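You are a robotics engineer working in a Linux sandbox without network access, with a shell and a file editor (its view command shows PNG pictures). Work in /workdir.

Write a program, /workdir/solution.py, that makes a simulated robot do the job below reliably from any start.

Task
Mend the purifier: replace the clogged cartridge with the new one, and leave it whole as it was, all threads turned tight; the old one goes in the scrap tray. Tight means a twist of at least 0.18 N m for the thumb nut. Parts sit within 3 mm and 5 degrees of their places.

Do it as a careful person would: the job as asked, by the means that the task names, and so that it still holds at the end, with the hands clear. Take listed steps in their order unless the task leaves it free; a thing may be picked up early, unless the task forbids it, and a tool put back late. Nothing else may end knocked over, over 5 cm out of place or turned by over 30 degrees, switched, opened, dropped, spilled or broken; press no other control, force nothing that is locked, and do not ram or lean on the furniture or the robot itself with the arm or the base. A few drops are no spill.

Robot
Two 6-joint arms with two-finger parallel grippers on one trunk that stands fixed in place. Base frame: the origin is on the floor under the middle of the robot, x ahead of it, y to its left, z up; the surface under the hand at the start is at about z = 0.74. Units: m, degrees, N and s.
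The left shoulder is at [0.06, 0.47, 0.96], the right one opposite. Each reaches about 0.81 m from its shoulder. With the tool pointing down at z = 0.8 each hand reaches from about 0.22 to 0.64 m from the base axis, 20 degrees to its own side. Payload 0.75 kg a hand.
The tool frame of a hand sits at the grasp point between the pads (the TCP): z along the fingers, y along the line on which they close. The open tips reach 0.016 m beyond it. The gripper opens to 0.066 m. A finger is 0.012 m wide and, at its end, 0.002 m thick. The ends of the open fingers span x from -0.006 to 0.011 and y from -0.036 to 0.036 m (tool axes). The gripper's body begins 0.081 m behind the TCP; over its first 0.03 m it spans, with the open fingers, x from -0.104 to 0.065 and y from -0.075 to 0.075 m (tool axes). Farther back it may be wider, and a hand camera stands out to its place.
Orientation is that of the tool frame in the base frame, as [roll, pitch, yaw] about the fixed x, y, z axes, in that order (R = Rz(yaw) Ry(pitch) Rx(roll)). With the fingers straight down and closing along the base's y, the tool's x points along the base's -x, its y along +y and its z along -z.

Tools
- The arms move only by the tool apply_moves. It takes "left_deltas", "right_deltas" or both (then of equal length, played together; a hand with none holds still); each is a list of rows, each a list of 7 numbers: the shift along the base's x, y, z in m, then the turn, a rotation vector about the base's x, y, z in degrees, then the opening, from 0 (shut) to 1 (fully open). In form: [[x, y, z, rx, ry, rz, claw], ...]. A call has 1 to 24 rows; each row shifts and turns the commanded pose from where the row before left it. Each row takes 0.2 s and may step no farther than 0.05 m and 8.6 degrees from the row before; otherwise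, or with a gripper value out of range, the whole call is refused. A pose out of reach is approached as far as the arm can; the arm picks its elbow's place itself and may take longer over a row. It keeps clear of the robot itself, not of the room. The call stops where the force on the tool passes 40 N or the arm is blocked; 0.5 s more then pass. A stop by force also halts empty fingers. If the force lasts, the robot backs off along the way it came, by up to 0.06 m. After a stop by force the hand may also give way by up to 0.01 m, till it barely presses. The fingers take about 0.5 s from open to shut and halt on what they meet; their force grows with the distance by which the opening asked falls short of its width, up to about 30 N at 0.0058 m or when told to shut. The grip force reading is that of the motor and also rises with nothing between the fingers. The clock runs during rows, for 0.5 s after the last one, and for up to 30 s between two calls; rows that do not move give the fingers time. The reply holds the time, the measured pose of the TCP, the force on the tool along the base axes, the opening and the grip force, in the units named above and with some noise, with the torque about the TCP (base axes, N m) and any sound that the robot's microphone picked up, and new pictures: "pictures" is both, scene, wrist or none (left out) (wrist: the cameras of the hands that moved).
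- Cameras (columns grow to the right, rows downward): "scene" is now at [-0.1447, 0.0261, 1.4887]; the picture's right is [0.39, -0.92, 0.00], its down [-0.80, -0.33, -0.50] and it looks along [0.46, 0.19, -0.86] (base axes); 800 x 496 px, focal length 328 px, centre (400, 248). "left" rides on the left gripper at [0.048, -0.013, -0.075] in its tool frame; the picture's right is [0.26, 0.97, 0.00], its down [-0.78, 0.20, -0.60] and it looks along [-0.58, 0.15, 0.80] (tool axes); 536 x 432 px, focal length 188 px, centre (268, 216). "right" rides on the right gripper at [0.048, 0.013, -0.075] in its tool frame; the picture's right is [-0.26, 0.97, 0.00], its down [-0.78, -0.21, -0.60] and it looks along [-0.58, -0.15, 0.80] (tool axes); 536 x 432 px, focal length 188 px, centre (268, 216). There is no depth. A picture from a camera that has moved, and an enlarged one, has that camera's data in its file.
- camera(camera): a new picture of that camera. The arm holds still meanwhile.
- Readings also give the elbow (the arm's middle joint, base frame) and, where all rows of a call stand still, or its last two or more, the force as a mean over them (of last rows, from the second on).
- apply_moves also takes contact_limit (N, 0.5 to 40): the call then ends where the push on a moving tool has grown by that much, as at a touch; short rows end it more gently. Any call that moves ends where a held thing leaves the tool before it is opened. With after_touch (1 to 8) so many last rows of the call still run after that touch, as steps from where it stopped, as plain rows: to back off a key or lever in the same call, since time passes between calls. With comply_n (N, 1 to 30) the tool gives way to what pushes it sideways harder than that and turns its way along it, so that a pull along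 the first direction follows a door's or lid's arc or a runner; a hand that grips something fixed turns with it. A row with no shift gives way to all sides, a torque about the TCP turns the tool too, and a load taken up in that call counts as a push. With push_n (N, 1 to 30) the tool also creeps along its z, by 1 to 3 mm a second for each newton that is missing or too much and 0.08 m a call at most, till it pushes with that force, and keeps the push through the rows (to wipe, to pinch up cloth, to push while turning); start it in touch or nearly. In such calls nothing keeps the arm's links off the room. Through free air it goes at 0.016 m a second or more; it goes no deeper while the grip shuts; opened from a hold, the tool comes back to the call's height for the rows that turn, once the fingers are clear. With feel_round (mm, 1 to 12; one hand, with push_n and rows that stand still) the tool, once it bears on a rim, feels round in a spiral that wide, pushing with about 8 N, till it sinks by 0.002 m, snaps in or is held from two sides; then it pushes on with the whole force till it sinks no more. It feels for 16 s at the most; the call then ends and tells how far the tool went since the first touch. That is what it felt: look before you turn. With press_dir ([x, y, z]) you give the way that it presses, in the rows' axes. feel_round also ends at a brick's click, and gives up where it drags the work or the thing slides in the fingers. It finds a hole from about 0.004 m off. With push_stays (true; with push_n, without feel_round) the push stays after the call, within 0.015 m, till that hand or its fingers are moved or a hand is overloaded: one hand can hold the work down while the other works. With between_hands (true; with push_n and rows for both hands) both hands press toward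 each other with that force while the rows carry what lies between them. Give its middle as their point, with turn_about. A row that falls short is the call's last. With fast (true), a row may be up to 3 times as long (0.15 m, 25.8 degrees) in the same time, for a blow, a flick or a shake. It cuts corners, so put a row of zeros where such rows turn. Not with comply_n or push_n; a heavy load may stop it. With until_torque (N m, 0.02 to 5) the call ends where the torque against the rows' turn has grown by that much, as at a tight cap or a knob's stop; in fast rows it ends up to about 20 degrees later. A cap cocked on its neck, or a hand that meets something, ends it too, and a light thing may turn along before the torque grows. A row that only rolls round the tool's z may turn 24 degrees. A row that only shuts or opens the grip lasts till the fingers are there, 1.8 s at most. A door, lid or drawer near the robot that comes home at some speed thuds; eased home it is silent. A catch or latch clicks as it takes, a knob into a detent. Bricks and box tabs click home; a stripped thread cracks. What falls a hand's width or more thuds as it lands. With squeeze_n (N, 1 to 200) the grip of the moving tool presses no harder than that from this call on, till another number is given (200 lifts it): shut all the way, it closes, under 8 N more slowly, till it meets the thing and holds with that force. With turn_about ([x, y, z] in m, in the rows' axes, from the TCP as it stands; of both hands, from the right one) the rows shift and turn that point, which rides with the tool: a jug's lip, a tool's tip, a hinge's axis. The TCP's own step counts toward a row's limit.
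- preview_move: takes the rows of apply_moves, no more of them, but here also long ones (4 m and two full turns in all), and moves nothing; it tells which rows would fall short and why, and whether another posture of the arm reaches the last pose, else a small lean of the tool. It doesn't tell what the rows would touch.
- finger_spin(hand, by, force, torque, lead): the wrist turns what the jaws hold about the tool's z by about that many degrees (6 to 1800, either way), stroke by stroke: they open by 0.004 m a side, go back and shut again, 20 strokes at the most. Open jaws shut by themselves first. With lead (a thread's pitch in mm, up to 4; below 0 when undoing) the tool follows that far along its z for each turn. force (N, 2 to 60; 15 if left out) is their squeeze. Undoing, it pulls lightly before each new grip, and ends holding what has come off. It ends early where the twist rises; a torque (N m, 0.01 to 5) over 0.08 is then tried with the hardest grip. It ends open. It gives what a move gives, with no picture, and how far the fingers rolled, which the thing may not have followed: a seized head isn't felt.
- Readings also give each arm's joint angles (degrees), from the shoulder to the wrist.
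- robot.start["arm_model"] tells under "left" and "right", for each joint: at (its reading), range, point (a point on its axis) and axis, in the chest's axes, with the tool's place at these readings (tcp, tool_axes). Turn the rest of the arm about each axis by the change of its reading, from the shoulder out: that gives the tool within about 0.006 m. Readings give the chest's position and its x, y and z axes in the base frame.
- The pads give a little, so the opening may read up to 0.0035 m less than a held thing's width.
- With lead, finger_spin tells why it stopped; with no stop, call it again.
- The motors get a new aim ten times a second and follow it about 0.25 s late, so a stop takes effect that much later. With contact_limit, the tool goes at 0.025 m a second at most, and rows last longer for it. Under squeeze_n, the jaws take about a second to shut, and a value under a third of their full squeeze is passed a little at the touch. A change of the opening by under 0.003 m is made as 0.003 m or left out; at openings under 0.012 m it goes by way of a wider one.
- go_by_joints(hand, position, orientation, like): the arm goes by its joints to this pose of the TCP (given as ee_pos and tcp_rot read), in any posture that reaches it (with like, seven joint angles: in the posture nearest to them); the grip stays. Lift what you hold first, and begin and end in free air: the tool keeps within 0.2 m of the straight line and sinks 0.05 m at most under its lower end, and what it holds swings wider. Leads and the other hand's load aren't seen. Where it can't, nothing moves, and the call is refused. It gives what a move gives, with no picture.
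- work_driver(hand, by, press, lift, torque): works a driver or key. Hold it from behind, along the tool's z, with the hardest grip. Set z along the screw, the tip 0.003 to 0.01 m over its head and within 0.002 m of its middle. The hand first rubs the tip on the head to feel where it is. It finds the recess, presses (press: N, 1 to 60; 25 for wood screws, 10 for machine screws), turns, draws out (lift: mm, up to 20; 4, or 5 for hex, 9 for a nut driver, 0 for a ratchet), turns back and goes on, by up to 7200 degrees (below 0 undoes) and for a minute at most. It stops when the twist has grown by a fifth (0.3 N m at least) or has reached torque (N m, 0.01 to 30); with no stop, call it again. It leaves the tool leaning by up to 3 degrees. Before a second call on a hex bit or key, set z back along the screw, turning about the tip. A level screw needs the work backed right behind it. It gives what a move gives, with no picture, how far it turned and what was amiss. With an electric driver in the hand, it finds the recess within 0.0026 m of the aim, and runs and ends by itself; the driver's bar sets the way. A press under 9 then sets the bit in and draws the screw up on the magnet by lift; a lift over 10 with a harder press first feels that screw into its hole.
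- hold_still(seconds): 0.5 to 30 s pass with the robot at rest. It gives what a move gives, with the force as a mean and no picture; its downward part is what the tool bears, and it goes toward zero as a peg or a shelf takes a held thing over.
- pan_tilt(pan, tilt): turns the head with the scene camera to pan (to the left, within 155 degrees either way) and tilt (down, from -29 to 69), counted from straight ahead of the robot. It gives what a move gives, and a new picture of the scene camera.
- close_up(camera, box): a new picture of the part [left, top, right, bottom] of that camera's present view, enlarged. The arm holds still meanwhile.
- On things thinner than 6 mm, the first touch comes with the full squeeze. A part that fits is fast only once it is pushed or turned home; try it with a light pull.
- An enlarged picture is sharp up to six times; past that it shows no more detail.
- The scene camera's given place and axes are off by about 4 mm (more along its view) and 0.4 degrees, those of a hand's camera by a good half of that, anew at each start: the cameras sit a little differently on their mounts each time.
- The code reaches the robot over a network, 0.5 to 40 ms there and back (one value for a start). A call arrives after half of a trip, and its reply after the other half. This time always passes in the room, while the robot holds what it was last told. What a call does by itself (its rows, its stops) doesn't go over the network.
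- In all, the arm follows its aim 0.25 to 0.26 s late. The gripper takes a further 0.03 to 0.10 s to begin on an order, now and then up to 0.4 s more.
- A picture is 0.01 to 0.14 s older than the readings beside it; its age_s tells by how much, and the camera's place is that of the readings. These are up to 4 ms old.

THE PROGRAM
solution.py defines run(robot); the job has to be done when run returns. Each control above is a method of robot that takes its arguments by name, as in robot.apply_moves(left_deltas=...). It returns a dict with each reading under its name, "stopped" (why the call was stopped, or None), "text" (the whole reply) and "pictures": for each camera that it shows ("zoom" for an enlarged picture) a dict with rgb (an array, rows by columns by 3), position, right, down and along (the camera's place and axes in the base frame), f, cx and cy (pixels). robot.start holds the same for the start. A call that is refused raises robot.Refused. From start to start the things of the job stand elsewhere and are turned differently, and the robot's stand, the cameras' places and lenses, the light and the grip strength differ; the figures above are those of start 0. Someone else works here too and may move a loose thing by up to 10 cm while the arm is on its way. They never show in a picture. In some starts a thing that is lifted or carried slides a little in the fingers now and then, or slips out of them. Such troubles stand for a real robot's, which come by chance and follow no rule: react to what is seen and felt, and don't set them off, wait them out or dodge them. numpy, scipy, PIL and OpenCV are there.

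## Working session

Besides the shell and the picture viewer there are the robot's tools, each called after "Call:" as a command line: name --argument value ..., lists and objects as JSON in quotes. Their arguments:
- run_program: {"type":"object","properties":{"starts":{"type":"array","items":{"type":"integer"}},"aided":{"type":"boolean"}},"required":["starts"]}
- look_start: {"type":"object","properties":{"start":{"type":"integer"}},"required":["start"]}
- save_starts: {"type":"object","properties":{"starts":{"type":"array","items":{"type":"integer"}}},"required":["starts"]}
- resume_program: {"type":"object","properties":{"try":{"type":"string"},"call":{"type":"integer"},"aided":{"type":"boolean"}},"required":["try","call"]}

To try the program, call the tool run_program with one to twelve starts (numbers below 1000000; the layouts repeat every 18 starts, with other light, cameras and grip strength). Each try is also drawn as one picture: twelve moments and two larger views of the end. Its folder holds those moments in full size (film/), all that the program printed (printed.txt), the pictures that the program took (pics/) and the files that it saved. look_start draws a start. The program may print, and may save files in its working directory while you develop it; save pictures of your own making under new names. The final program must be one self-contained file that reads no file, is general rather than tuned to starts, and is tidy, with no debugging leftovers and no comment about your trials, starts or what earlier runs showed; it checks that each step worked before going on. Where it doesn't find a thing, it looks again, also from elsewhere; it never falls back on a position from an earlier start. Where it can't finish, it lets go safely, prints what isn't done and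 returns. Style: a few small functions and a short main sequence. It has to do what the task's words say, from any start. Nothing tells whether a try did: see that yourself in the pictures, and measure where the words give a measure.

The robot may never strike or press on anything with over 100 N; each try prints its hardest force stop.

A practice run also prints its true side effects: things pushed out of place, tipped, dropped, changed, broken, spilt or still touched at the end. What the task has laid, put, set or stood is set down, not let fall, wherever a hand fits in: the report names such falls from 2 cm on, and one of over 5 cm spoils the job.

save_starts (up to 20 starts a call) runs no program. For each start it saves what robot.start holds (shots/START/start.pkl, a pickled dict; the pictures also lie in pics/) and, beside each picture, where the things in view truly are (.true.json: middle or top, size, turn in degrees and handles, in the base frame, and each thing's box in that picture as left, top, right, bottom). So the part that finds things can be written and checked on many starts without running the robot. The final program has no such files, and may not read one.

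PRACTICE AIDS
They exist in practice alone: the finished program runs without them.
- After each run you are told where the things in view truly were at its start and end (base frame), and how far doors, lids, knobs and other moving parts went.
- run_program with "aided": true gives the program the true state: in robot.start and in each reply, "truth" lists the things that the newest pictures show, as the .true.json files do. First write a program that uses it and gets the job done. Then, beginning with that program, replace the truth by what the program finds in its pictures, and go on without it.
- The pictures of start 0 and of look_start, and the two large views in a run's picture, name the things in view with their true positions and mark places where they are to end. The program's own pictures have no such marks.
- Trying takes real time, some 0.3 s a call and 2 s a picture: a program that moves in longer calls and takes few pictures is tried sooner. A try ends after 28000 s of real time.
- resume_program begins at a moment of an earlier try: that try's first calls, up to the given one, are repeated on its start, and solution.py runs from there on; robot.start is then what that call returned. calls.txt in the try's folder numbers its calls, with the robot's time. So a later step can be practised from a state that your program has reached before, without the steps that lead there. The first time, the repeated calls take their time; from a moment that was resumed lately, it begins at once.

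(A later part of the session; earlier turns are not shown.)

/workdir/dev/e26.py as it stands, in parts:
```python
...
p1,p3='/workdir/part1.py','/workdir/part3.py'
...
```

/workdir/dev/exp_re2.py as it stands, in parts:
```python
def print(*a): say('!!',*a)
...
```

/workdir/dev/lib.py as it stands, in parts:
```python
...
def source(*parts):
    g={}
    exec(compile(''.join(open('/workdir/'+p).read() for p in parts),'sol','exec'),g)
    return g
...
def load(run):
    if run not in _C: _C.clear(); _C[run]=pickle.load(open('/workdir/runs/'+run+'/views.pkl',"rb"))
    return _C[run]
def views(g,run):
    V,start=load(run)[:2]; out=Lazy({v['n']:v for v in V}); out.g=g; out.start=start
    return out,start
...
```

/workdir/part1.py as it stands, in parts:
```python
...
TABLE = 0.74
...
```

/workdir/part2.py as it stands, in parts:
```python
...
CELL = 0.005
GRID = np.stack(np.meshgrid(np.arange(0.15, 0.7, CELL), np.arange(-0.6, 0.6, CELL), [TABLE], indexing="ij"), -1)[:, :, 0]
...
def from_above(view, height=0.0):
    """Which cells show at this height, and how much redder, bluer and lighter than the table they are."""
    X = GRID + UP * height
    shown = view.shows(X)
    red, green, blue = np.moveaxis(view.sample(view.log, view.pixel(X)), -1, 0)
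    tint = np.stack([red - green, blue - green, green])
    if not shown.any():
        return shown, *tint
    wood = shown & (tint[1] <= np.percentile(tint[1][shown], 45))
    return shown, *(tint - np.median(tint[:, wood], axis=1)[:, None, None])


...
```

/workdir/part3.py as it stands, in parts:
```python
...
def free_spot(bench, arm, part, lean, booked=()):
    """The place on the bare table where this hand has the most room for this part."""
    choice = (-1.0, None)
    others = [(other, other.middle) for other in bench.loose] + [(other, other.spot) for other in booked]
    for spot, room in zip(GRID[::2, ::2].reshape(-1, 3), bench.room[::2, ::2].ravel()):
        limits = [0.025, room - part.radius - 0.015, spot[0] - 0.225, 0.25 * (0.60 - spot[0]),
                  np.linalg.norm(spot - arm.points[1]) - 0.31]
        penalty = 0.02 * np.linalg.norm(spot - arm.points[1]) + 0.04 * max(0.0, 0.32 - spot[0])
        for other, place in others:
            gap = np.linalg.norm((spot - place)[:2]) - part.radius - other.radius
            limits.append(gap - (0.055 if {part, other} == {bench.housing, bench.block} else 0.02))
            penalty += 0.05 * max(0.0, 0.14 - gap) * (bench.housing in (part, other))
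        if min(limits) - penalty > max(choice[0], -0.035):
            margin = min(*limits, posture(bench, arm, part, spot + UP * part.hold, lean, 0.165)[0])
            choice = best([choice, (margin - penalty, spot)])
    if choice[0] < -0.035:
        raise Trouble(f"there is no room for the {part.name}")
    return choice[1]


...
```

```bash
cd /workdir && ls runs/037_start622/pics | wc -l; ls runs/037_start622/pics | grep png | head -400 | tr '\n' ' ' | cut -c1-6000; echo; awk '$2>590 && $2<680' runs/037_start622/calls.txt | tr '\n' ';' | cut -c1-5000; ls dev | tr '\n' ' '; cat harness.py | head -150
```

```text
894
000_left.png 000_right.png 000_scene.png 007_zoom.png 009_zoom.png 013_left.png 014_zoom.png 015_zoom.png 016_zoom.png 017_zoom.png 024_zoom.png 029_zoom.png 034_zoom.png 039_zoom.png 047_zoom.png 052_zoom.png 057_zoom.png 062_zoom.png 066_left.png 070_left.png 073_left.png 079_right.png 085_left.png 086_zoom.png 087_zoom.png 088_zoom.png 089_zoom.png 093_zoom.png 098_zoom.png 1000_right.png 1001_zoom.png 1002_zoom.png 1003_zoom.png 1004_zoom.png 1007_right.png 1008_zoom.png 1009_zoom.png 1010_zoom.png 1011_zoom.png 1014_right.png 1015_zoom.png 1016_zoom.png 1017_zoom.png 1018_zoom.png 1024_left.png 1025_zoom.png 1026_zoom.png 1027_zoom.png 1028_zoom.png 1031_left.png 1032_zoom.png 1033_zoom.png 1034_zoom.png 1035_zoom.png 1038_left.png 1039_zoom.png 103_zoom.png 1040_zoom.png 1041_zoom.png 1042_zoom.png 1045_left.png 1046_zoom.png 1047_zoom.png 1048_zoom.png 1049_zoom.png 104_zoom.png 1052_left.png 1053_zoom.png 1054_zoom.png 1055_zoom.png 1056_zoom.png 1059_left.png 1060_zoom.png 1061_zoom.png 1062_zoom.png 1063_zoom.png 1068_right.png 1069_zoom.png 1070_zoom.png 1071_zoom.png 1072_zoom.png 1075_right.png 1076_zoom.png 1077_zoom.png 1078_zoom.png 1079_zoom.png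 1082_right.png 1083_zoom.png 1084_zoom.png 1085_zoom.png 1086_zoom.png 1089_right.png 1090_zoom.png 1091_zoom.png 1092_zoom.png 1093_zoom.png 1096_right.png 1097_zoom.png 1098_zoom.png 1099_zoom.png 1100_zoom.png 1104_right.png 1105_zoom.png 1106_zoom.png 1107_zoom.png 1108_zoom.png 116_zoom.png 117_zoom.png 126_zoom.png 127_zoom.png 136_zoom.png 137_zoom.png 149_zoom.png 150_zoom.png 161_zoom.png 162_zoom.png 174_zoom.png 175_zoom.png 194_zoom.png 206_zoom.png 212_zoom.png 214_zoom.png 228_zoom.png 241_zoom.png 246_zoom.png 248_zoom.png 259_zoom.png 273_zoom.png 279_zoom.png 281_zoom.png 296_zoom.png 308_zoom.png 314_zoom.png 316_zoom.png 330_zoom.png 333_zoom.png 335_zoom.png 337_zoom.png 350_right.png 354_zoom.png 365_zoom.png 373_zoom.png 375_zoom.png 385_zoom.png 386_zoom.png 388_zoom.png 390_zoom.png 448_zoom.png 449_zoom.png 455_zoom.png 458_zoom.png 471_zoom.png 472_zoom.png 474_zoom.png 476_zoom.png 507_zoom.png 508_zoom.png 514_zoom.png 517_zoom.png 527_zoom.png 528_zoom.png 530_zoom.png 532_zoom.png 563_zoom.png 564_zoom.png 568_zoom.png 570_zoom.png 582_left.png 583_zoom.png 584_zoom.png 585_zoom.png 586_zoom.png 589_left.png 590_zoom.png 591_zoom.png 592_zoom.png 593_zoom.png 597_left.png 598_zoom.png 599_zoom.png 600_zoom.png 601_zoom.png 604_left.png 605_zoom.png 606_zoom.png 607_zoom.png 608_zoom.png 611_left.png 612_zoom.png 613_zoom.png 614_zoom.png 617_left.png 618_zoom.png 619_zoom.png 620_zoom.png 621_zoom.png 626_right.png 627_zoom.png 628_zoom.png 629_zoom.png 630_zoom.png 633_right.png 634_zoom.png 635_zoom.png 636_zoom.png 637_zoom.png 640_right.png 641_zoom.png 642_zoom.png 643_zoom.png 644_zoom.png 647_right.png 648_zoom.png 649_zoom.png 650_zoom.png 651_zoom.png 654_right.png 655_zoom.png 656_zoom.png 657_zoom.png 658_zoom.png 662_right.png 663_zoom.png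 664_zoom.png 665_zoom.png 666_zoom.png 671_left.png 672_zoom.png 673_zoom.png 674_zoom.png 675_zoom.png 678_left.png 679_zoom.png 680_zoom.png 681_zoom.png 682_zoom.png 685_left.png 686_zoom.png 687_zoom.png 688_zoom.png 689_zoom.png 692_left.png 693_zoom.png 694_zoom.png 695_zoom.png 696_zoom.png 699_left.png 700_zoom.png 701_zoom.png 702_zoom.png 705_left.png 706_zoom.png 707_zoom.png 708_zoom.png 709_zoom.png 714_right.png 715_zoom.png 716_zoom.png 717_zoom.png 718_zoom.png 722_right.png 723_zoom.png 724_zoom.png 725_zoom.png 726_zoom.png 729_right.png 730_zoom.png 731_zoom.png 732_zoom.png 733_zoom.png 736_right.png 737_zoom.png 738_zoom.png 739_zoom.png 740_zoom.png 743_right.png 744_zoom.png 745_zoom.png 746_zoom.png 747_zoom.png 750_right.png 751_zoom.png 752_zoom.png 753_zoom.png 754_zoom.png 759_left.png 760_zoom.png 761_zoom.png 762_zoom.png 763_zoom.png 766_left.png 767_zoom.png 768_zoom.png 769_zoom.png 770_zoom.png 773_left.png 774_zoom.png 775_zoom.png 776_zoom.png 777_zoom.png 780_left.png 781_zoom.png 782_zoom.png 783_zoom.png 784_zoom.png 787_left.png 788_zoom.png 789_zoom.png 790_zoom.png 794_left.png 795_zoom.png 796_zoom.png 797_zoom.png 798_zoom.png 803_right.png 804_zoom.png 805_zoom.png 806_zoom.png 807_zoom.png 810_right.png 811_zoom.png 812_zoom.png 813_zoom.png 814_zoom.png 817_right.png 818_zoom.png 819_zoom.png 820_zoom.png 821_zoom.png 824_right.png 825_zoom.png 826_zoom.png 827_zoom.png 828_zoom.png 831_right.png 832_zoom.png 833_zoom.png 834_zoom.png 835_zoom.png 838_right.png 839_zoom.png 840_zoom.png 841_zoom.png 842_zoom.png 847_left.png 848_zoom.png 849_zoom.png 850_zoom.png 851_zoom.png 854_left.png 855_zoom.png 856_zoom.png 857_zoom.png 858_zoom.png 862_left.png 863_zoom.png 864_zoom.png 865_zoom.png 866_zoom.png 869_left.png 870_zoom.png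 871_zoom.png 872_zoom.png 873_zoom.png 876_left.png 877_zoom.png 878_zoom.png 879_zoom.png 882_left.png 883_zoom.png 884_zoom.png 885_zoom.png 886_zoom.png 891_right.png 892_zoom.png 893_zoom.png 894_zoom.png 895_zoom.png 898_right.png 899_zoom.png 900_zoom.png 901_zoom.png 902_zoom.png 905_right.png 906_zoom.png 907_zoom.png 908_zoom.png 909_zoom.png 912_right.png 913_zoom.png 914_zoom.png 915_zoom.png 916_zoom.png 919_right.png 920_zoom.png 921_zoom.png 922_zoom.png 923_zoom.png 926_right.png 927_zoom.png 

468 590.9 s apply_moves;469 590.9 s close_up;470 591.0 s preview_move;471 592.6 s apply_moves;472 592.6 s close_up;473 594.0 s apply_moves;474 595.2 s apply_moves;475 596.1 s apply_moves;476 597.6 s apply_moves;477 599.5 s apply_moves;478 601.5 s apply_moves;479 602.2 s go_by_joints;480 605.0 s apply_moves;481 605.0 s close_up;482 605.2 s close_up;483 606.4 s apply_moves;484 606.5 s close_up;485 607.5 s apply_moves;486 607.5 s close_up;487 608.7 s apply_moves;488 609.7 s apply_moves;489 610.6 s apply_moves;490 611.6 s apply_moves;491 612.5 s apply_moves;492 613.5 s apply_moves;493 614.4 s apply_moves;494 615.4 s apply_moves;495 616.3 s apply_moves;496 617.2 s apply_moves;497 618.2 s apply_moves;498 619.1 s apply_moves;499 620.1 s apply_moves;500 621.0 s apply_moves;501 622.0 s apply_moves;502 622.9 s apply_moves;503 623.9 s apply_moves;504 624.8 s apply_moves;505 625.8 s apply_moves;506 626.7 s apply_moves;507 627.6 s apply_moves;508 628.6 s apply_moves;509 629.5 s apply_moves;510 630.5 s apply_moves;511 631.4 s apply_moves;512 632.4 s apply_moves;513 634.3 s apply_moves;514 636.2 s apply_moves;515 637.6 s apply_moves;516 637.6 s close_up;517 637.7 s close_up;518 638.8 s apply_moves;519 639.5 s go_by_joints;520 641.7 s apply_moves;521 641.7 s close_up;522 643.4 s apply_moves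;523 643.4 s close_up;524 644.8 s apply_moves;525 646.0 s apply_moves;526 646.9 s apply_moves;527 648.4 s apply_moves;528 649.9 s apply_moves;529 651.4 s apply_moves;530 652.3 s apply_moves;531 653.5 s apply_moves;532 655.6 s apply_moves;533 656.4 s go_by_joints;534 657.7 s apply_moves;535 657.7 s camera;536 657.8 s close_up;537 657.8 s close_up;538 657.9 s close_up;539 657.9 s close_up;540 659.2 s go_by_joints;541 662.1 s apply_moves;542 662.1 s camera;543 662.2 s close_up;544 662.2 s close_up;545 662.3 s close_up;546 662.3 s close_up;547 663.5 s go_by_joints;548 665.5 s apply_moves;549 665.5 s camera;550 665.6 s close_up;551 665.6 s close_up;552 665.7 s close_up;553 665.7 s close_up;554 667.0 s go_by_joints;555 668.9 s apply_moves;556 668.9 s camera;557 669.0 s close_up;558 669.0 s close_up;559 669.1 s close_up;560 669.1 s close_up;561 670.3 s go_by_joints;562 672.1 s apply_moves;563 672.1 s camera;564 672.2 s close_up;565 672.2 s close_up;566 672.2 s close_up;567 673.4 s go_by_joints;568 676.0 s apply_moves;569 676.0 s camera;570 676.1 s close_up;571 676.1 s close_up;572 676.1 s close_up;573 676.2 s close_up;574 677.4 s go_by_joints;575 679.3 s apply_moves;
brief.py ca.py cal009.pkl catch.py drift.py e22.py e22b.py e23.py e24.py e25.py e26.py e27.py e28.py e29.py e30.py e31.py e32.py ed.py exp_drop.py exp_hem.py exp_housing.py exp_lid.py exp_move.py exp_nut.py exp_re.py exp_re2.py exp_roll.py exp_search.py f314.png f314b.png fingers.pkl fit.py fits.pkl fo.py gaps.py heldtest.py hostats.py hp.py hs.py kin.py lib.py lid.py lid2.py log.sh maps.py mk_fingers.py moved.py nutside.py nutside2.py nutup.py nutup2.py nutup3.py o.png o2.png oor.py oor2.py oor3.py oor4.py ov_fingers.py part1_v1.py part1_v10.py part1_v11.py part1_v12.py part1_v13.py part1_v14.py part1_v2.py part1_v3.py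 part1_v4.py part1_v5.py part1_v6.py part1_v7.py part1_v8.py part1_v9.py part2_v1.py part2_v10.py part2_v11.py part2_v12.py part2_v13.py part2_v14.py part2_v3.py part2_v4.py part2_v5.py part2_v6.py part2_v7.py part2_v8.py part2_v9.py part3_v1.py part3_v10.py part3_v11.py part3_v12.py part3_v13.py part3_v14.py part3_v2.py part3_v3.py part3_v4.py part3_v5.py part3_v6.py part3_v7.py part3_v8.py part3_v9.py qs.py rg.py rg2.py show.py sl.py sl2.py slides.py slips.py solution_final_v13.py spots.py spots2.py sur.pkl sur.py t1.py t10.py t11.py t12.py t13.py t14.py t15.py t16.py t17.py t18.py t19.py t2.py t20.py t21.py t22.py t23.py t24.py t25.py t26.py t27.py t28.py t29.py t2a.txt t2b.txt t3.py t30.py t31.py t32.py t33.py t34.py t35.py t36.py t37.py t38.py t39.py t4.py t40.py t41.py t42.py t43.py t5.py t6.py t7.py t8.py t9.py t_creep.py t_creep2.py t_creep3.py t_creep4.py t_fingers.py t_fingers2.py t_fingers3.py t_fingers4.py tail008.py tail011.py tipspots.py undefined.py util.py v152.py v152b.py v200.py v33.py vh.py 

import pickle, json, time, os, traceback, builtins
np.set_printoptions(precision=4,suppress=True,linewidth=190)
OUT=open('out.txt','w')
def say(*a):
    builtins.print(*a,file=OUT); OUT.flush()
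def print(*a):
    builtins.print(*[str(x)[:110] for x in a]); say('!!',*a)
class Spy:
    def __init__(s,robot,tape=None):
        s.r=robot; s.Refused=robot.Refused; s.n=0; s.old=tape or []; s.start=s.old[0][2] if tape else robot.start
        s.truth=s.start.get('truth'); s.tape=[('start',{},s.start)]; s.cpu=time.process_time()
    def __getattr__(s,name):
        def f(**kw):
            cpu=time.process_time()-s.cpu; s.n+=1
            if s.n<len(s.old):
                assert s.old[s.n][0]==name,(s.n,name,s.old[s.n][0]); r=s.old[s.n][2]
            else: r=getattr(s.r,name)(**kw)
            s.tape.append((name,kw,{k:v for k,v in r.items() if k!='pictures'})); s.cpu=time.process_time()
            if r.get('truth'): s.truth=r['truth']
            side=kw.get('hand') or ('left' if 'left_deltas' in kw else 'right' if 'right_deltas' in kw else None)
            slow=f'cpu={cpu:.1f}' if cpu>1.5 else ''
            if name=='preview_move': say(f'   #{s.n} preview',r['text'][:200].replace('\n',' '))
            elif side:
                extra=r['text'].split('clock:')[0].strip(); arm=ARMS[side]
                opts={k:v for k,v in kw.items() if 'deltas' not in k and k!='hand'}
                q=np.radians(r[side+'_joint angles'])[JOINTS]; p=np.array(r[side+'_ee_pos']); p=(p+arm.fk(q+arm.offsets)[0]-arm.fk(q)[0]-[0,0,TABLE])*1000
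                say(f"   #{s.n} t={r['clock']} {side[0]} p={p.round(1).tolist()} F={r[side+'_wrist_force']} Mz={r[side+'_moment'][2]} j4={r[side+'_joint angles'][3]} j7={r[side+'_joint angles'][6]} w={r[side+'_width']}",opts or '',(r['stopped'] or '').split(' (the readings')[0],extra if extra not in('done','') else '',[(k,v) for k,v in r.items() if k!='text' and isinstance(v,(str,list)) and not k.startswith(('left','right','chest','stopped','truth','head'))] or '',slow)
            else: say(f"   #{s.n} {name}",slow)
            return r
        return f
VIEWS=[]; ARMS={}; FITS=[]
_init=View.__init__
def _view(s,arm,pic):
    _init(s,arm,pic); s.n=arm.robot.n
    VIEWS.append(dict(n=s.n,side=arm.side,pic=pic,width=arm.width,offsets=arm.offsets.copy(),eye=arm.eye.copy(),eye_axes=arm.eye_axes.copy(),read=s.read,truth=arm.robot.truth))
View.__init__=_view
_ainit=Arm.__init__
def _arm(s,robot,side): ARMS[side]=s; _ainit(s,robot,side); s.given_eye=s.eye
Arm.__init__=_arm
mm=lambda v:(np.asarray(v)*1000).round(1).tolist()
_fit=fit; QUIET=[0]
def fit(view,shape,p,R=np.eye(3),reach=0.01,depth=0.003,tilt=0.001,cover=None):
    out=_fit(view,shape,p,R,reach,depth,tilt,cover)
    FITS.append(dict(n=view.n,shape=(shape.solids,shape.rims,shape.sides),p=p,R=R,args=(reach,depth,tilt),cover=cover and ((cover[0].solids,cover[0].rims,cover[0].sides),cover[1],cover[2]),out=out))
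    if not QUIET[0]: say(f'      fit@{view.n} q={out[0]:.2f} moved={mm(out[1]-p)} at={mm(out[1]-[0,0,TABLE])} axis={mm(out[2][:,2])}')
    return out
def _wrap(name,show=False,quiet=False):
    f=globals()[name]
    def g(*a,**k):
        if not quiet: say(f'> {name}',*[getattr(x,'name',None) or getattr(x,'side','') if isinstance(x,(Part,Arm)) else '' for x in a])
        QUIET[0]+=quiet
        try: r=f(*a,**k)
        finally: QUIET[0]-=quiet
        if show: say(f'< {name}',show(r,*a))
        return r
    globals()[name]=g
def tru(name):
    return [(t['name'],t.get('centre'),t.get('yaw'),t.get('tilt')) for t in ARMS['left'].robot.truth or [] if t['name'] in name]
for _n in 'look_for is_seated make_way stand_up lay find_tray survey pick hand_over set_down scrap thread unscrew start_nut tighten back_off hover_over_nut'.split(): _wrap(_n)
_wrap('comes_away',lambda r,a:r)
_wrap('see_held',lambda r,b,a:(a.load.name,mm(a.load.in_hand[0]),mm(a.load.in_hand[1][:,2]),'q',[round(f['out'][0],2) for f in FITS if f['n']==FITS[-1]['n']]),True)
_wrap('find',lambda r,b,p:(p.foot,p.axes[:,2],p.upturned,[t for t in tru(('thumb nut','carbon block','centring ring')) if t[0]==p.name]))
_wrap('fit_whole',lambda r,v,n:(v.n,round(r[0],2),r[1],r[2][:,2]),True)
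_wrap('calibrate',lambda r,b,a:(r[0],np.degrees(a.offsets)))
_wrap('calibrate_camera',lambda r,a:(mm(a.eye-a.given_eye)))
_wrap('free_spot',lambda r,b,*_:(r,np.degrees(b.lean)))
_wrap('tray_middle',lambda r,v:(r[0],r[1],len(r[2])))
_wrap('lower',lambda r,a,foot,*_:(mm(r),mm(foot-[0,0,TABLE]),mm(a.load.in_hand[0])))
_wrap('over_rod',lambda r,b,*_:(mm(b.worker.pose[0]+b.worker.pose[1]@b.worker.load.in_hand[0]-b.body.foot),tru(('thumb nut','new cartridge','purifier base'))))
_wrap('take',lambda r,b,a,p:(mm(p.in_hand[0]),mm(p.in_hand[1][:,2])))
_wrap('grip_nut',lambda r,b,t:(mm(b.worker.pose[0]-b.nut.tcp(b.worker.pose[1])),mm(b.nut.lift),tru(('thumb nut','purifier base'))))
_run=run
def run(robot):
    tape=None
    if os.path.exists('/workdir/resume.txt'):
        name,n=open('/workdir/resume.txt').read().split(); tape=pickle.load(open(f'/workdir/runs/{name}/views.pkl','rb'))[2][:int(n)+1]
    robot=Spy(robot,tape)
    try: _run(robot)
    except Exception: say(traceback.format_exc()); print('ERR',traceback.format_exc()[-100:])
    finally: pickle.dump((VIEWS,robot.start,robot.tape,FITS),open('views.pkl','wb'))
```

```bash
cd /workdir && cat > dev/mont.py <<'E'
import sys,cv2,numpy as np,glob
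d,out=sys.argv[1],sys.argv[2]; ims=[]
for n in sys.argv[3:]:
    f=glob.glob(f'{d}/pics/{int(n):03d}_*.png')[0]; im=cv2.resize(cv2.imread(f),(536,432)); cv2.putText(im,n,(5,25),0,0.8,(0,255,255),2); ims.append(im)
while len(ims)%3: ims.append(0*ims[0])
cv2.imwrite(out,np.vstack([np.hstack(ims[i:i+3]) for i in range(0,len(ims),3)]))
E
python dev/mont.py runs/037_start622 dev/m622.png 568 570 582 583 584 589 590 591 627; cat runs/037_start622/pics/583_zoom.json; ls runs/037_start513/pics | grep -E "(left|right).png" | sort -n | tr '\n' ' '
```

```text
{"position": [0.2642, 0.177, 1.1253], "right": [0.5936, 0.8047, -0.01], "down": [0.6513, -0.4731, 0.5933], "along": [0.4727, -0.3587, -0.805], "f": 751.4, "cx": 192.0, "cy": 552.0, "age_s": 0.055}000_left.png 000_right.png 013_left.png 064_right.png 068_right.png 071_right.png 077_right.png 081_right.png 087_left.png 385_right.png 679_right.png 686_right.png 693_right.png 701_right.png 708_right.png 715_right.png 727_left.png 734_left.png 741_left.png 748_left.png 755_left.png 763_left.png 772_right.png 779_right.png 789_right.png 796_right.png 803_right.png 810_right.png 819_left.png 827_left.png 834_left.png 841_left.png 848_left.png 855_left.png 864_right.png 871_right.png 878_right.png 885_right.png 892_right.png 899_right.png 915_left.png 922_left.png 929_left.png 936_left.png 943_left.png 950_left.png 959_right.png 966_right.png 974_right.png 981_right.png 988_right.png 995_right.png 1007_left.png 1014_left.png 1021_left.png 1028_left.png 1035_left.png 1042_left.png 1051_right.png 1059_right.png 1066_right.png 1073_right.png 1080_right.png 1087_right.png 1099_left.png 1106_left.png 1113_left.png 1120_left.png 1127_left.png 1133_left.png 1143_right.png 1150_right.png 1157_right.png 1164_right.png 1171_right.png 1178_right.png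 1190_left.png 1197_left.png 1204_left.png 1211_left.png 1218_left.png 1226_left.png 
```

View /workdir/dev/m622.png

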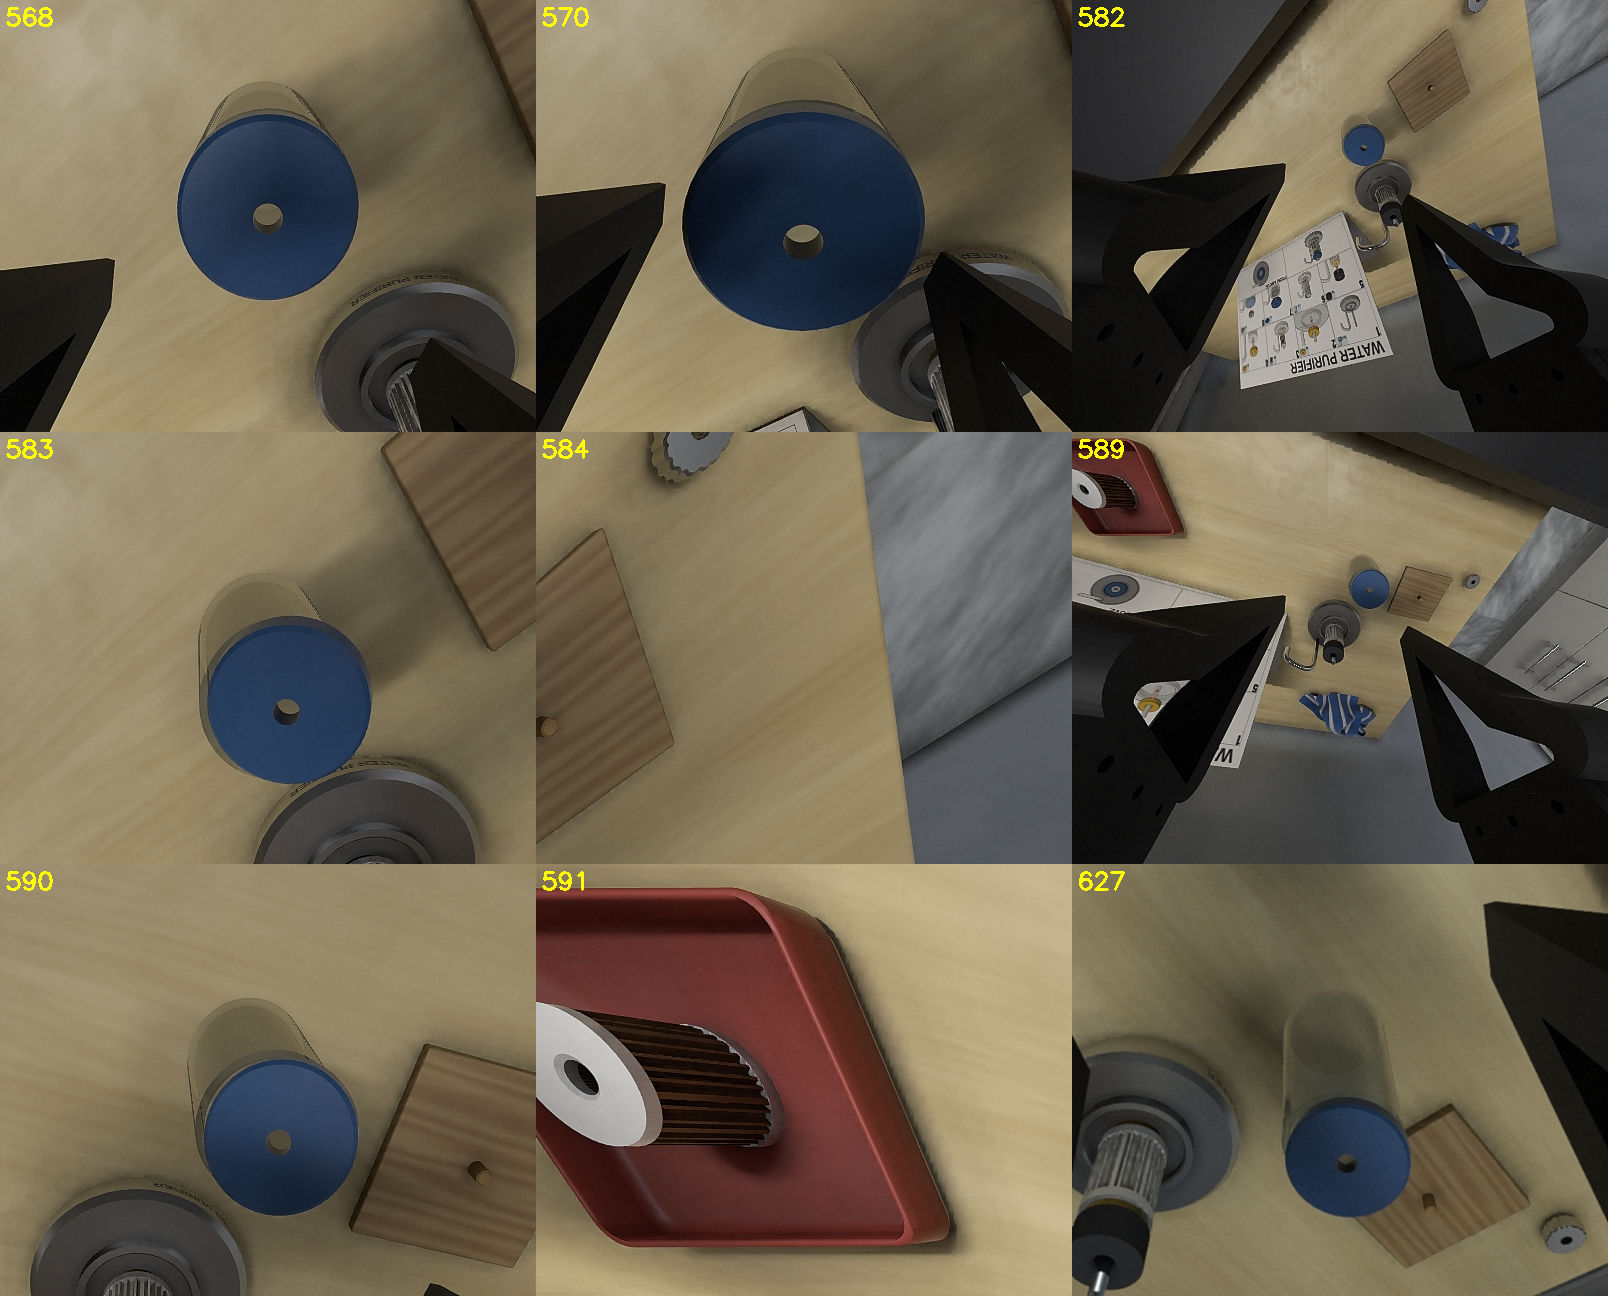

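```bash
cd /workdir && ls runs/037_start513/pics | grep png | sort -n | awk -F_ '$1>650 && $1<700' | tr '\n' ' '; python dev/mont.py runs/037_start513 dev/m513.png 679 686 693 701 708 715; cat dev/exp_drop.py; cat dev/exp_lid.py; cat dev/exp_search.py; grep -n "GRID\|cell_at\|LOOKOUTS" part*.py
```

```text
658_zoom.png 659_zoom.png 664_zoom.png 666_zoom.png 679_right.png 680_zoom.png 681_zoom.png 682_zoom.png 683_zoom.png 686_right.png 687_zoom.png 688_zoom.png 689_zoom.png 690_zoom.png 693_right.png 694_zoom.png 695_zoom.png 696_zoom.png 697_zoom.png 

def print(*a): say('!!',*a)
def steps(bench):
    rng=np.random.default_rng(int(abs(bench.robot.start['left_ee_pos'][0])*1e4)); done=set()
    def truth(name):
        v=bench.worker.look(); say('TRUTH',tru((name,)))
    def dropper(k):
        def deliver(bench,part):
            arm=bench.worker
            if k in done:
                say('RECOVERED',k); return park(bench,part)
            done.add(k)
            if part is bench.nut:
                s=rng.uniform(0.45,1.0); spot=bench.body.foot+s*(part.spot-bench.body.foot); spot[0]=max(spot[0],0.33)
                R=tool_axes(arm.bearing(spot)+rng.uniform(-1.5,1.5),rng.uniform(-0.3,0.3))
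                arm.travel(arm.within_reach(spot+UP*0.17,R),R)
                part,arm.load=arm.load,None; arm.grip(0.04); arm.load=part
                arm.grip(0)
            else:
                spot=free_spot(bench,arm,part,TIPPING); h=heading_of(-posture(bench,arm,part,spot+UP*part.hold,TIPPING)[1][:,0])
                lay(bench,arm,spot,tool_axes(h,part.lean)); find(bench,part)
                pick(bench,arm,part,partial(tip_posture,h)); lay(bench,arm,spot,tool_axes(h,part.lean))
                raise Trouble('tipped on purpose')
        return deliver
    def ring_last(bench,part):
        dropper('ring')(bench,part)
    return [("look", None, partial(survey, bench)),
            ("ready", bench.new, partial(make_ready, bench, bench.new)),
            ("room", None, partial(book_spots, bench)),
            *[(f"nut {k}",bench.nut,partial(carry,bench,bench.nut,dropper(k))) for k in range(4)],
            ("housing",bench.housing,partial(carry,bench,bench.housing,park)),
            ("block",bench.block,partial(carry,bench,bench.block,dropper('block'))),
            ("ring",bench.ring,partial(carry,bench,bench.ring,dropper('ring')))]


_take=take; COUNT=[0,0]
def take(bench,arm,part):
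    if part is bench.housing:
        COUNT[0]+=1
        if COUNT[0]==1:
            arm.go(arm.pose[0]+UP*0.024,arm.pose[1],step=0.006); arm.trim(part.tcp(arm.pose[1])+UP*0.024,np.zeros(3),level=True); part.foot=part.foot+UP*0.024
    _take(bench,arm,part)
_un=unscrew
def unscrew(bench):
    _un(bench); arm=bench.worker; COUNT[1]+=1
    if COUNT[1]==1:
        arm.move(arm.pose[0]+UP*0.008,arm.pose[1],touch=True)
        load,arm.load=arm.load,None
        arm.grip(0.045); arm.move(arm.pose[0]+UP*0.02,arm.pose[1]); arm.grip(0); arm.load=load
        raise Trouble('test: nut dropped')
_steps=steps
def steps(bench):
    S=_steps(bench)
    return [s for s in S if not any(w in s[0] for w in ('cartridge','ring','block'))]


_wrap('confirm',lambda r,a,p:(r,p.name,a.side,mm(p.foot),p.lying,p.upturned,[round(f['out'][0],2) for f in FITS[-2:]],[t for t in tru(('thumb nut','carbon block','centring ring','new cartridge')) if t[0]==p.name]))
_drop_steps=steps
def steps(bench):
    S=_drop_steps(bench)
    def absent(part):
        keep=part.foot
        part.foot=np.array([0.36,-0.2,TABLE]); say('ABSENT',part.name)
        try: find(bench,part); say('FALSE FIND',part.name,part.foot)
        except Trouble as t: say('none:',t)
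        part.foot,part.axes,part.upturned=keep,np.eye(3),False
    return S[:1]+[('absent',None,partial(absent,p)) for p in (bench.nut,bench.old,bench.ring)]+S[1:]
part2.py:278:GRID = np.stack(np.meshgrid(np.arange(0.15, 0.7, CELL), np.arange(-0.6, 0.6, CELL), [TABLE], indexing="ij"), -1)[:, :, 0]
part2.py:281:def cell_at(point):
part2.py:282:    return tuple(np.round((point - GRID[0, 0])[:2] / CELL).astype(int))
part2.py:287:    X = GRID + UP * height
part2.py:308:    return GRID[peaks][np.argsort(-score[peaks])]
part2.py:313:    bare = np.zeros(GRID.shape[:2], bool)
part2.py:325:    rim = GRID[(inside == CELL) & (np.linalg.norm(GRID - GRID[cell], axis=-1) < 0.1)]
part2.py:326:    return GRID[cell] + UP * 0.004, inside[cell], rim[::2] + UP * 0.03
part3.py:21:LOOKOUTS = [(0.31, 0.10, 0.0), (0.36, 0.22, 0.2), (0.33, 0.34, 0.0), (0.40, 0.40, 0.1), (0.28, 0.22, -0.1)]  # x, y, lean
part3.py:192:    for spot, room in zip(GRID[::2, ::2].reshape(-1, 3), bench.room[::2, ::2].ravel()):
part3.py:216:def wide_views(bench, arm, near=None, count=len(LOOKOUTS)):
part3.py:218:    poses = [(np.array([x, y * arm.sign, 1.06]), tool_axes(0, lean)) for x, y, lean in LOOKOUTS[:count]]
part3.py:231:    if part.shape is CARTRIDGE or part.small and bench.room[cell_at(point)] > 0:
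```

View /workdir/dev/m513.png

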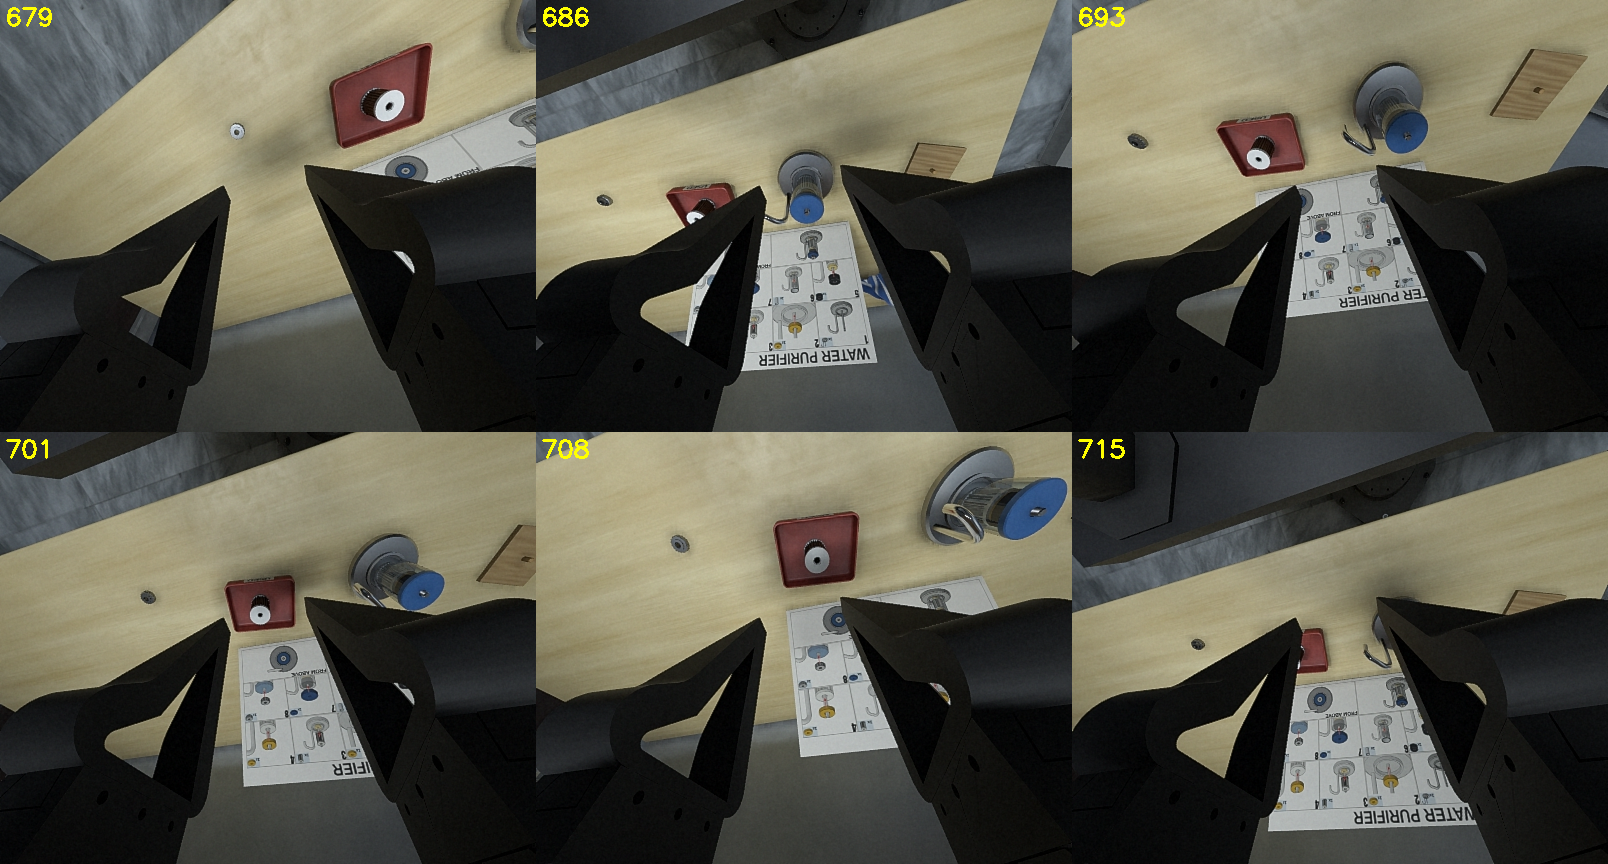

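```bash
cd /workdir && cat dev/util.py | head -60; ls runs/*/views.pkl | awk -F/ '{print substr($2,1,3)}' | uniq -c | tr '\n' ' '; nproc
```

```text
import json, numpy as np, cv2
from PIL import Image
from scipy.spatial.transform import Rotation as Rot
np.set_printoptions(precision=4,suppress=True,linewidth=170)
def load(path):
    path=path.replace('.png','')
    d=json.load(open(path+'.json'))
    for k in ('position','right','down','along'): d[k]=np.array(d[k])
    d['rgb']=np.array(Image.open(path+'.png').convert('RGB'))
    return d
def axes(p): return np.stack([p['right'],p['down'],p['along']],1)
def proj(p,X):
    c=(np.asarray(X)-p['position'])@axes(p)
    return c[...,:2]/c[...,2:]*p['f']+[p['cx'],p['cy']]
def circle(c,r,z,n=200):
    a=np.linspace(0,2*np.pi,n)
    return np.stack([c[0]+r*np.cos(a),c[1]+r*np.sin(a),a*0+z],1)
def draw(im,uv,col=(255,0,0),s=1,rad=0):
    for u in uv:
        if np.all(np.abs(u)<1e4): cv2.circle(im,(int(u[0]*s),int(u[1]*s)),rad,col,-1)
def tile(ims,out,cols=2):
    h=max(i.shape[0] for i in ims); w=max(i.shape[1] for i in ims)
    M=np.zeros((h*((len(ims)+cols-1)//cols),w*cols,3),np.uint8)
    for k,i in enumerate(ims): M[(k//cols)*h:(k//cols)*h+i.shape[0],(k%cols)*w:(k%cols)*w+i.shape[1]]=i
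    Image.fromarray(M).save(out)
      1 007       2 008      12 009       6 010       3 011      12 012       1 013      12 014       8 015       4 016       6 017       8 018      12 019      12 020      12 021      10 022       8 024      12 025      12 026      12 027      12 028       6 029       4 030       8 033       6 034       6 035 2
```

```bash
cd /workdir && sed -n 1,50p dev/t43.py; sed -n 1,40p dev/lib.py; python - <<'E'
import pickle
V,start,tape,F=pickle.load(open('runs/034_start'+__import__('glob').glob('runs/034_start*')[0].split('start')[1]+'/views.pkl','rb'))
print(len(V),V[5].keys(),V[5]['truth'][:3] if V[5]['truth'] else None, V[5]['pic'].keys())
E
```

```text
# common spot for both arms
from lib import *
g=source('part1.py','part2.py','part3.py')
for run in sys.argv[1:]:
    W,start=views(g,run); V=load(run)[0]; b=g['Bench'](Fake(start)); UP=g['UP']
    T={t['name']:t for t in start['truth']}; b.body.foot=np.r_[T['purifier base']['centre'][:2],0.74]
    wide=[v['n'] for v in V if v['pic']['f']<260 and v['side']=='right' and np.any(v['offsets']) and v['n']<90][:3]
    close=[v['n'] for v in V if v['side']=='right' and v['n']<wide[0]][-4:]
    b.spout=g['find_spout']([W[n] for n in close],b.body.foot)
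    b.room=g['room_on_table']([W[n] for n in wide])
    print(run,wide,b.body.foot,T['new cartridge']['centre'])
    G=g['GRID']; part=b.new; b.loose=[]; out=[]
    for spot,room in zip(G[::2,::2].reshape(-1,3),b.room[::2,::2].ravel()):
        if room>0.025 and abs(spot[1])<0.2:
            m=[g['posture'](b,a,part,spot+UP*part.hold,l,0.165)[0] for a,l in zip(b.arms,(0,0))]
            out.append((min(*m,room-0.035,spot[0]-0.225),spot,room,m))
    out.sort(key=lambda o:-o[0])
    for o in out[:3]: print(o)
import sys, pickle, numpy as np, cv2
sys.path.insert(0,'/workdir/dev')
from util import tile
np.set_printoptions(precision=4,suppress=True,linewidth=170)
def source(*parts):
    g={}
    exec(compile(''.join(open('/workdir/'+p).read() for p in parts),'sol','exec'),g)
    return g
class Fake:
    def __init__(s,start): s.start=start
class Lazy(dict):
    def __getitem__(s,n):
        v=dict.__getitem__(s,n); g=s.g
        a=g['Arm'](Fake(s.start),v['side']); a.offsets=v['offsets']; a.eye=v['eye']; a.eye_axes=v.get('eye_axes',a.eye_axes); a.read=v['read']; a.width=v['width']
        w=g['View'](a,v['pic']); w.truth=v['truth']; w.n=v['n']; return w
_C={}
def load(run):
    if run not in _C: _C.clear(); _C[run]=pickle.load(open('/workdir/runs/'+run+'/views.pkl',"rb"))
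    return _C[run]
def views(g,run):
    V,start=load(run)[:2]; out=Lazy({v['n']:v for v in V}); out.g=g; out.start=start
    return out,start
def overlay(g,w,items,s=2):
    im=cv2.resize(w.rgb,None,fx=s,fy=s,interpolation=cv2.INTER_CUBIC)
    for it,col in zip(items,[(255,0,0),(0,255,0),(255,0,255),(0,255,255),(255,255,0)]*3):
        X,uv,n=g['trace'](w,*it)
        for u in uv: cv2.circle(im,(int((u[0]+.5)*s),int((u[1]+.5)*s)),1,col,-1)
    cv2.putText(im,str(getattr(w,'n','')),(5,25),0,0.8,(255,255,0),2)
    return im
def shape_of(g,s):
    return g['Shape'](*[1000*np.array(x) for x in s])
def fits(run):
    return load(run)[3]
def shrunk(g,w,k):
    import copy
    v=copy.copy(w); v.rgb=cv2.resize(w.rgb,None,fx=1/k,fy=1/k,interpolation=cv2.INTER_AREA); v.f=w.f/k; v.centre=(w.centre+.5)/k-.5
    v.log=np.log(cv2.GaussianBlur(v.rgb.astype(np.float32),(0,0),1.0)+15); v.slopes=[cv2.Sobel(v.log,-1,*o)/8 for o in ((1,0),(0,1))]
    return v
247 dict_keys(['n', 'side', 'pic', 'width', 'offsets', 'eye', 'eye_axes', 'read', 'truth']) [{'name': 'purifier base', 'centre': [0.426, -0.132, 0.811], 'size': [0.139, 0.124, 0.142], 'yaw': -139.0, 'tilt': 0, 'foot_top_z': [0.74, 0.882]}, {'name': 'centring ring', 'centre': [0.432, -0.127, 0.766], 'size': [0.034, 0.034, 0.008], 'yaw': -139.0, 'tilt': 0, 'foot_top_z': [0.762, 0.77]}, {'name': 'centring ring', 'centre': [0.432, -0.127, 0.834], 'size': [0.034, 0.034, 0.008], 'yaw': -139.0, 'tilt': 0, 'foot_top_z': [0.83, 0.838]}] dict_keys(['position', 'right', 'down', 'along', 'f', 'cx', 'cy', 'age_s', 'rgb'])
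```

```bash
cd /workdir && python - <<'E'
import re
p2=open('part2.py').read(); p3=open('part3.py').read()
a="""GRID = np.stack(np.meshgrid(np.arange(0.15, 0.7, CELL), np.arange(-0.6, 0.6, CELL), [TABLE], indexing="ij"), -1)[:, :, 0]
"""
b="""GRID = np.stack(np.meshgrid(np.arange(0.15, 0.7, CELL), np.arange(-0.85, 0.85, CELL), [TABLE], indexing="ij"), -1)[:, :, 0]
WORKSPACE = 0.6  # work is done this far to either side; what strays is looked for beyond that too
"""
assert a in p2; p2=p2.replace(a,b)
a="""    if not shown.any():
        return shown, *tint
    wood = shown & (tint[1] <= np.percentile(tint[1][shown], 45))
"""
b="""    wood = shown & (np.abs(GRID[..., 1]) < WORKSPACE)
    if not wood.any():
        return shown, *tint
    wood &= tint[1] <= np.percentile(tint[1][wood], 45)
"""
assert a in p2; p2=p2.replace(a,b)
a="""        limits = [0.025, room - part.radius - 0.015, spot[0] - 0.225, 0.25 * (0.60 - spot[0]),
                  np.linalg.norm(spot - arm.points[1]) - 0.31]
"""
b="""        limits = [0.025, min(room, WORKSPACE - abs(spot[1])) - part.radius - 0.015, spot[0] - 0.225,
                  0.25 * (0.60 - spot[0]), np.linalg.norm(spot - arm.points[1]) - 0.31]
"""
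assert a in p3; p3=p3.replace(a,b)
open('part2.py','w').write(p2); open('part3.py','w').write(p3)
E
cat > dev/t44.py <<'E'
# rank of true things among the patches: old map against new map
from lib import *
import glob,collections
old=source('dev/part1_v14.py','dev/part2_v14.py','dev/part3_v14.py'); new=source('part1.py','part2.py','part3.py')
P={'new cartridge':(0.02,0.03),'thumb nut':(0.0135,0.0075),'carbon block':(0.02,0.011),'purifier base':(0.062,0.03)}
C=collections.Counter()
for d in sum((sorted(glob.glob('/workdir/runs/%s_*'%k)) for k in sys.argv[1:]),[]):
    run=d.split('/')[-1]; W,start=views(new,run); V=load(run)[0]
    wide=[v['n'] for v in V if v['pic']['f']<260 and v['truth']]
    for n in wide[:8]+wide[8::4]:
        w=W[n]
        if np.any(w.arm.offsets):
            t0,t1=(g['tray_middle'](w) for g in (old,new))
            if max(t0[1],t1[1])>0.04 and (np.linalg.norm(t0[0]-t1[0])>1e-3): print(run,n,'tray',t0[:2],t1[:2])
        for t in w.truth:
            if t['name'] not in P: continue
            c=np.array(t['centre'])
            if t['name']!='purifier base' and c[2]>0.785: continue
            r=[]
            for g in (old,new):
                pts=g['patches'](w,*P[t['name']]); dd=np.linalg.norm(pts[:,:2]-c[:2],axis=1)<(0.06 if t['name']=='purifier base' else 0.03)
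                r.append(int(np.argmax(dd)) if dd.any() else 99)
            C[t['name'],r[0]<4,r[1]<4]+=1
            if (r[0]<4)!=(r[1]<4): print(run,n,w.arm.side,t['name'],c,r,pts[:4,:2].round(2).tolist())
for k in sorted(C): print(k,C[k])
E
cd dev && time python t44.py 034 033 027 028 2>&1 | tail -70
```

```text
033_start29 217 left new cartridge [0.4   0.278 0.78 ] [3, 4] [[0.7, 0.2], [0.7, 0.15], [0.48, -0.0], [0.7, -0.61]]
Traceback (most recent call last):
  File "/workdir/dev/t44.py", line 8, in <module>
    run=d.split('/')[-1]; W,start=views(new,run); V=load(run)[0]
                                  ~~~~~^^^^^^^^^
  File "/workdir/dev/lib.py", line 21, in views
    V,start=load(run)[:2]; out=Lazy({v['n']:v for v in V}); out.g=g; out.start=start
            ~~~~^^^^^
  File "/workdir/dev/lib.py", line 18, in load
    if run not in _C: _C.clear(); _C[run]=pickle.load(open('/workdir/runs/'+run+'/views.pkl',"rb"))
                                          ~~~~~~~~~~~^^^^^^^^^^^^^^^^^^^^^^^^^^^^^^^^^^^^^^^^^^^^^^
EOFError: Ran out of input
real	1m0.076s
user	0m56.483s
sys	0m3.071s
```

```bash
cd /workdir/dev && ls -la ../runs/0{33,34,27,28}*/views.pkl | awk '$5<1000'; sed -i "s#    run=d.split('/')\[-1\]; W,start#    if __import__('os').path.getsize(d+'/views.pkl')<1000: continue\n    run=d.split('/')[-1]; W,start#" t44.py && (python t44.py 034 033 028 > t44a.txt 2>&1 &  python t44.py 027 026 025 > t44b.txt 2>&1; wait; cat t44a.txt t44b.txt)
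```

```text
033_start29 217 left new cartridge [0.4   0.278 0.78 ] [3, 4] [[0.7, 0.2], [0.7, 0.15], [0.48, -0.0], [0.7, -0.61]]
Traceback (most recent call last):
  File "/workdir/dev/t44.py", line 9, in <module>
    run=d.split('/')[-1]; W,start=views(new,run); V=load(run)[0]
                                  ~~~~~^^^^^^^^^
  File "/workdir/dev/lib.py", line 21, in views
    V,start=load(run)[:2]; out=Lazy({v['n']:v for v in V}); out.g=g; out.start=start
            ~~~~^^^^^
  File "/workdir/dev/lib.py", line 18, in load
    if run not in _C: _C.clear(); _C[run]=pickle.load(open('/workdir/runs/'+run+'/views.pkl',"rb"))
                                          ~~~~~~~~~~~^^^^^^^^^^^^^^^^^^^^^^^^^^^^^^^^^^^^^^^^^^^^^^
EOFError: Ran out of input
('carbon block', False, False) 32
('carbon block', True, True) 12
('new cartridge', False, False) 140
('new cartridge', True, True) 162
('purifier base', False, False) 21
('purifier base', True, True) 292
('thumb nut', False, False) 39
('thumb nut', True, True) 24
```

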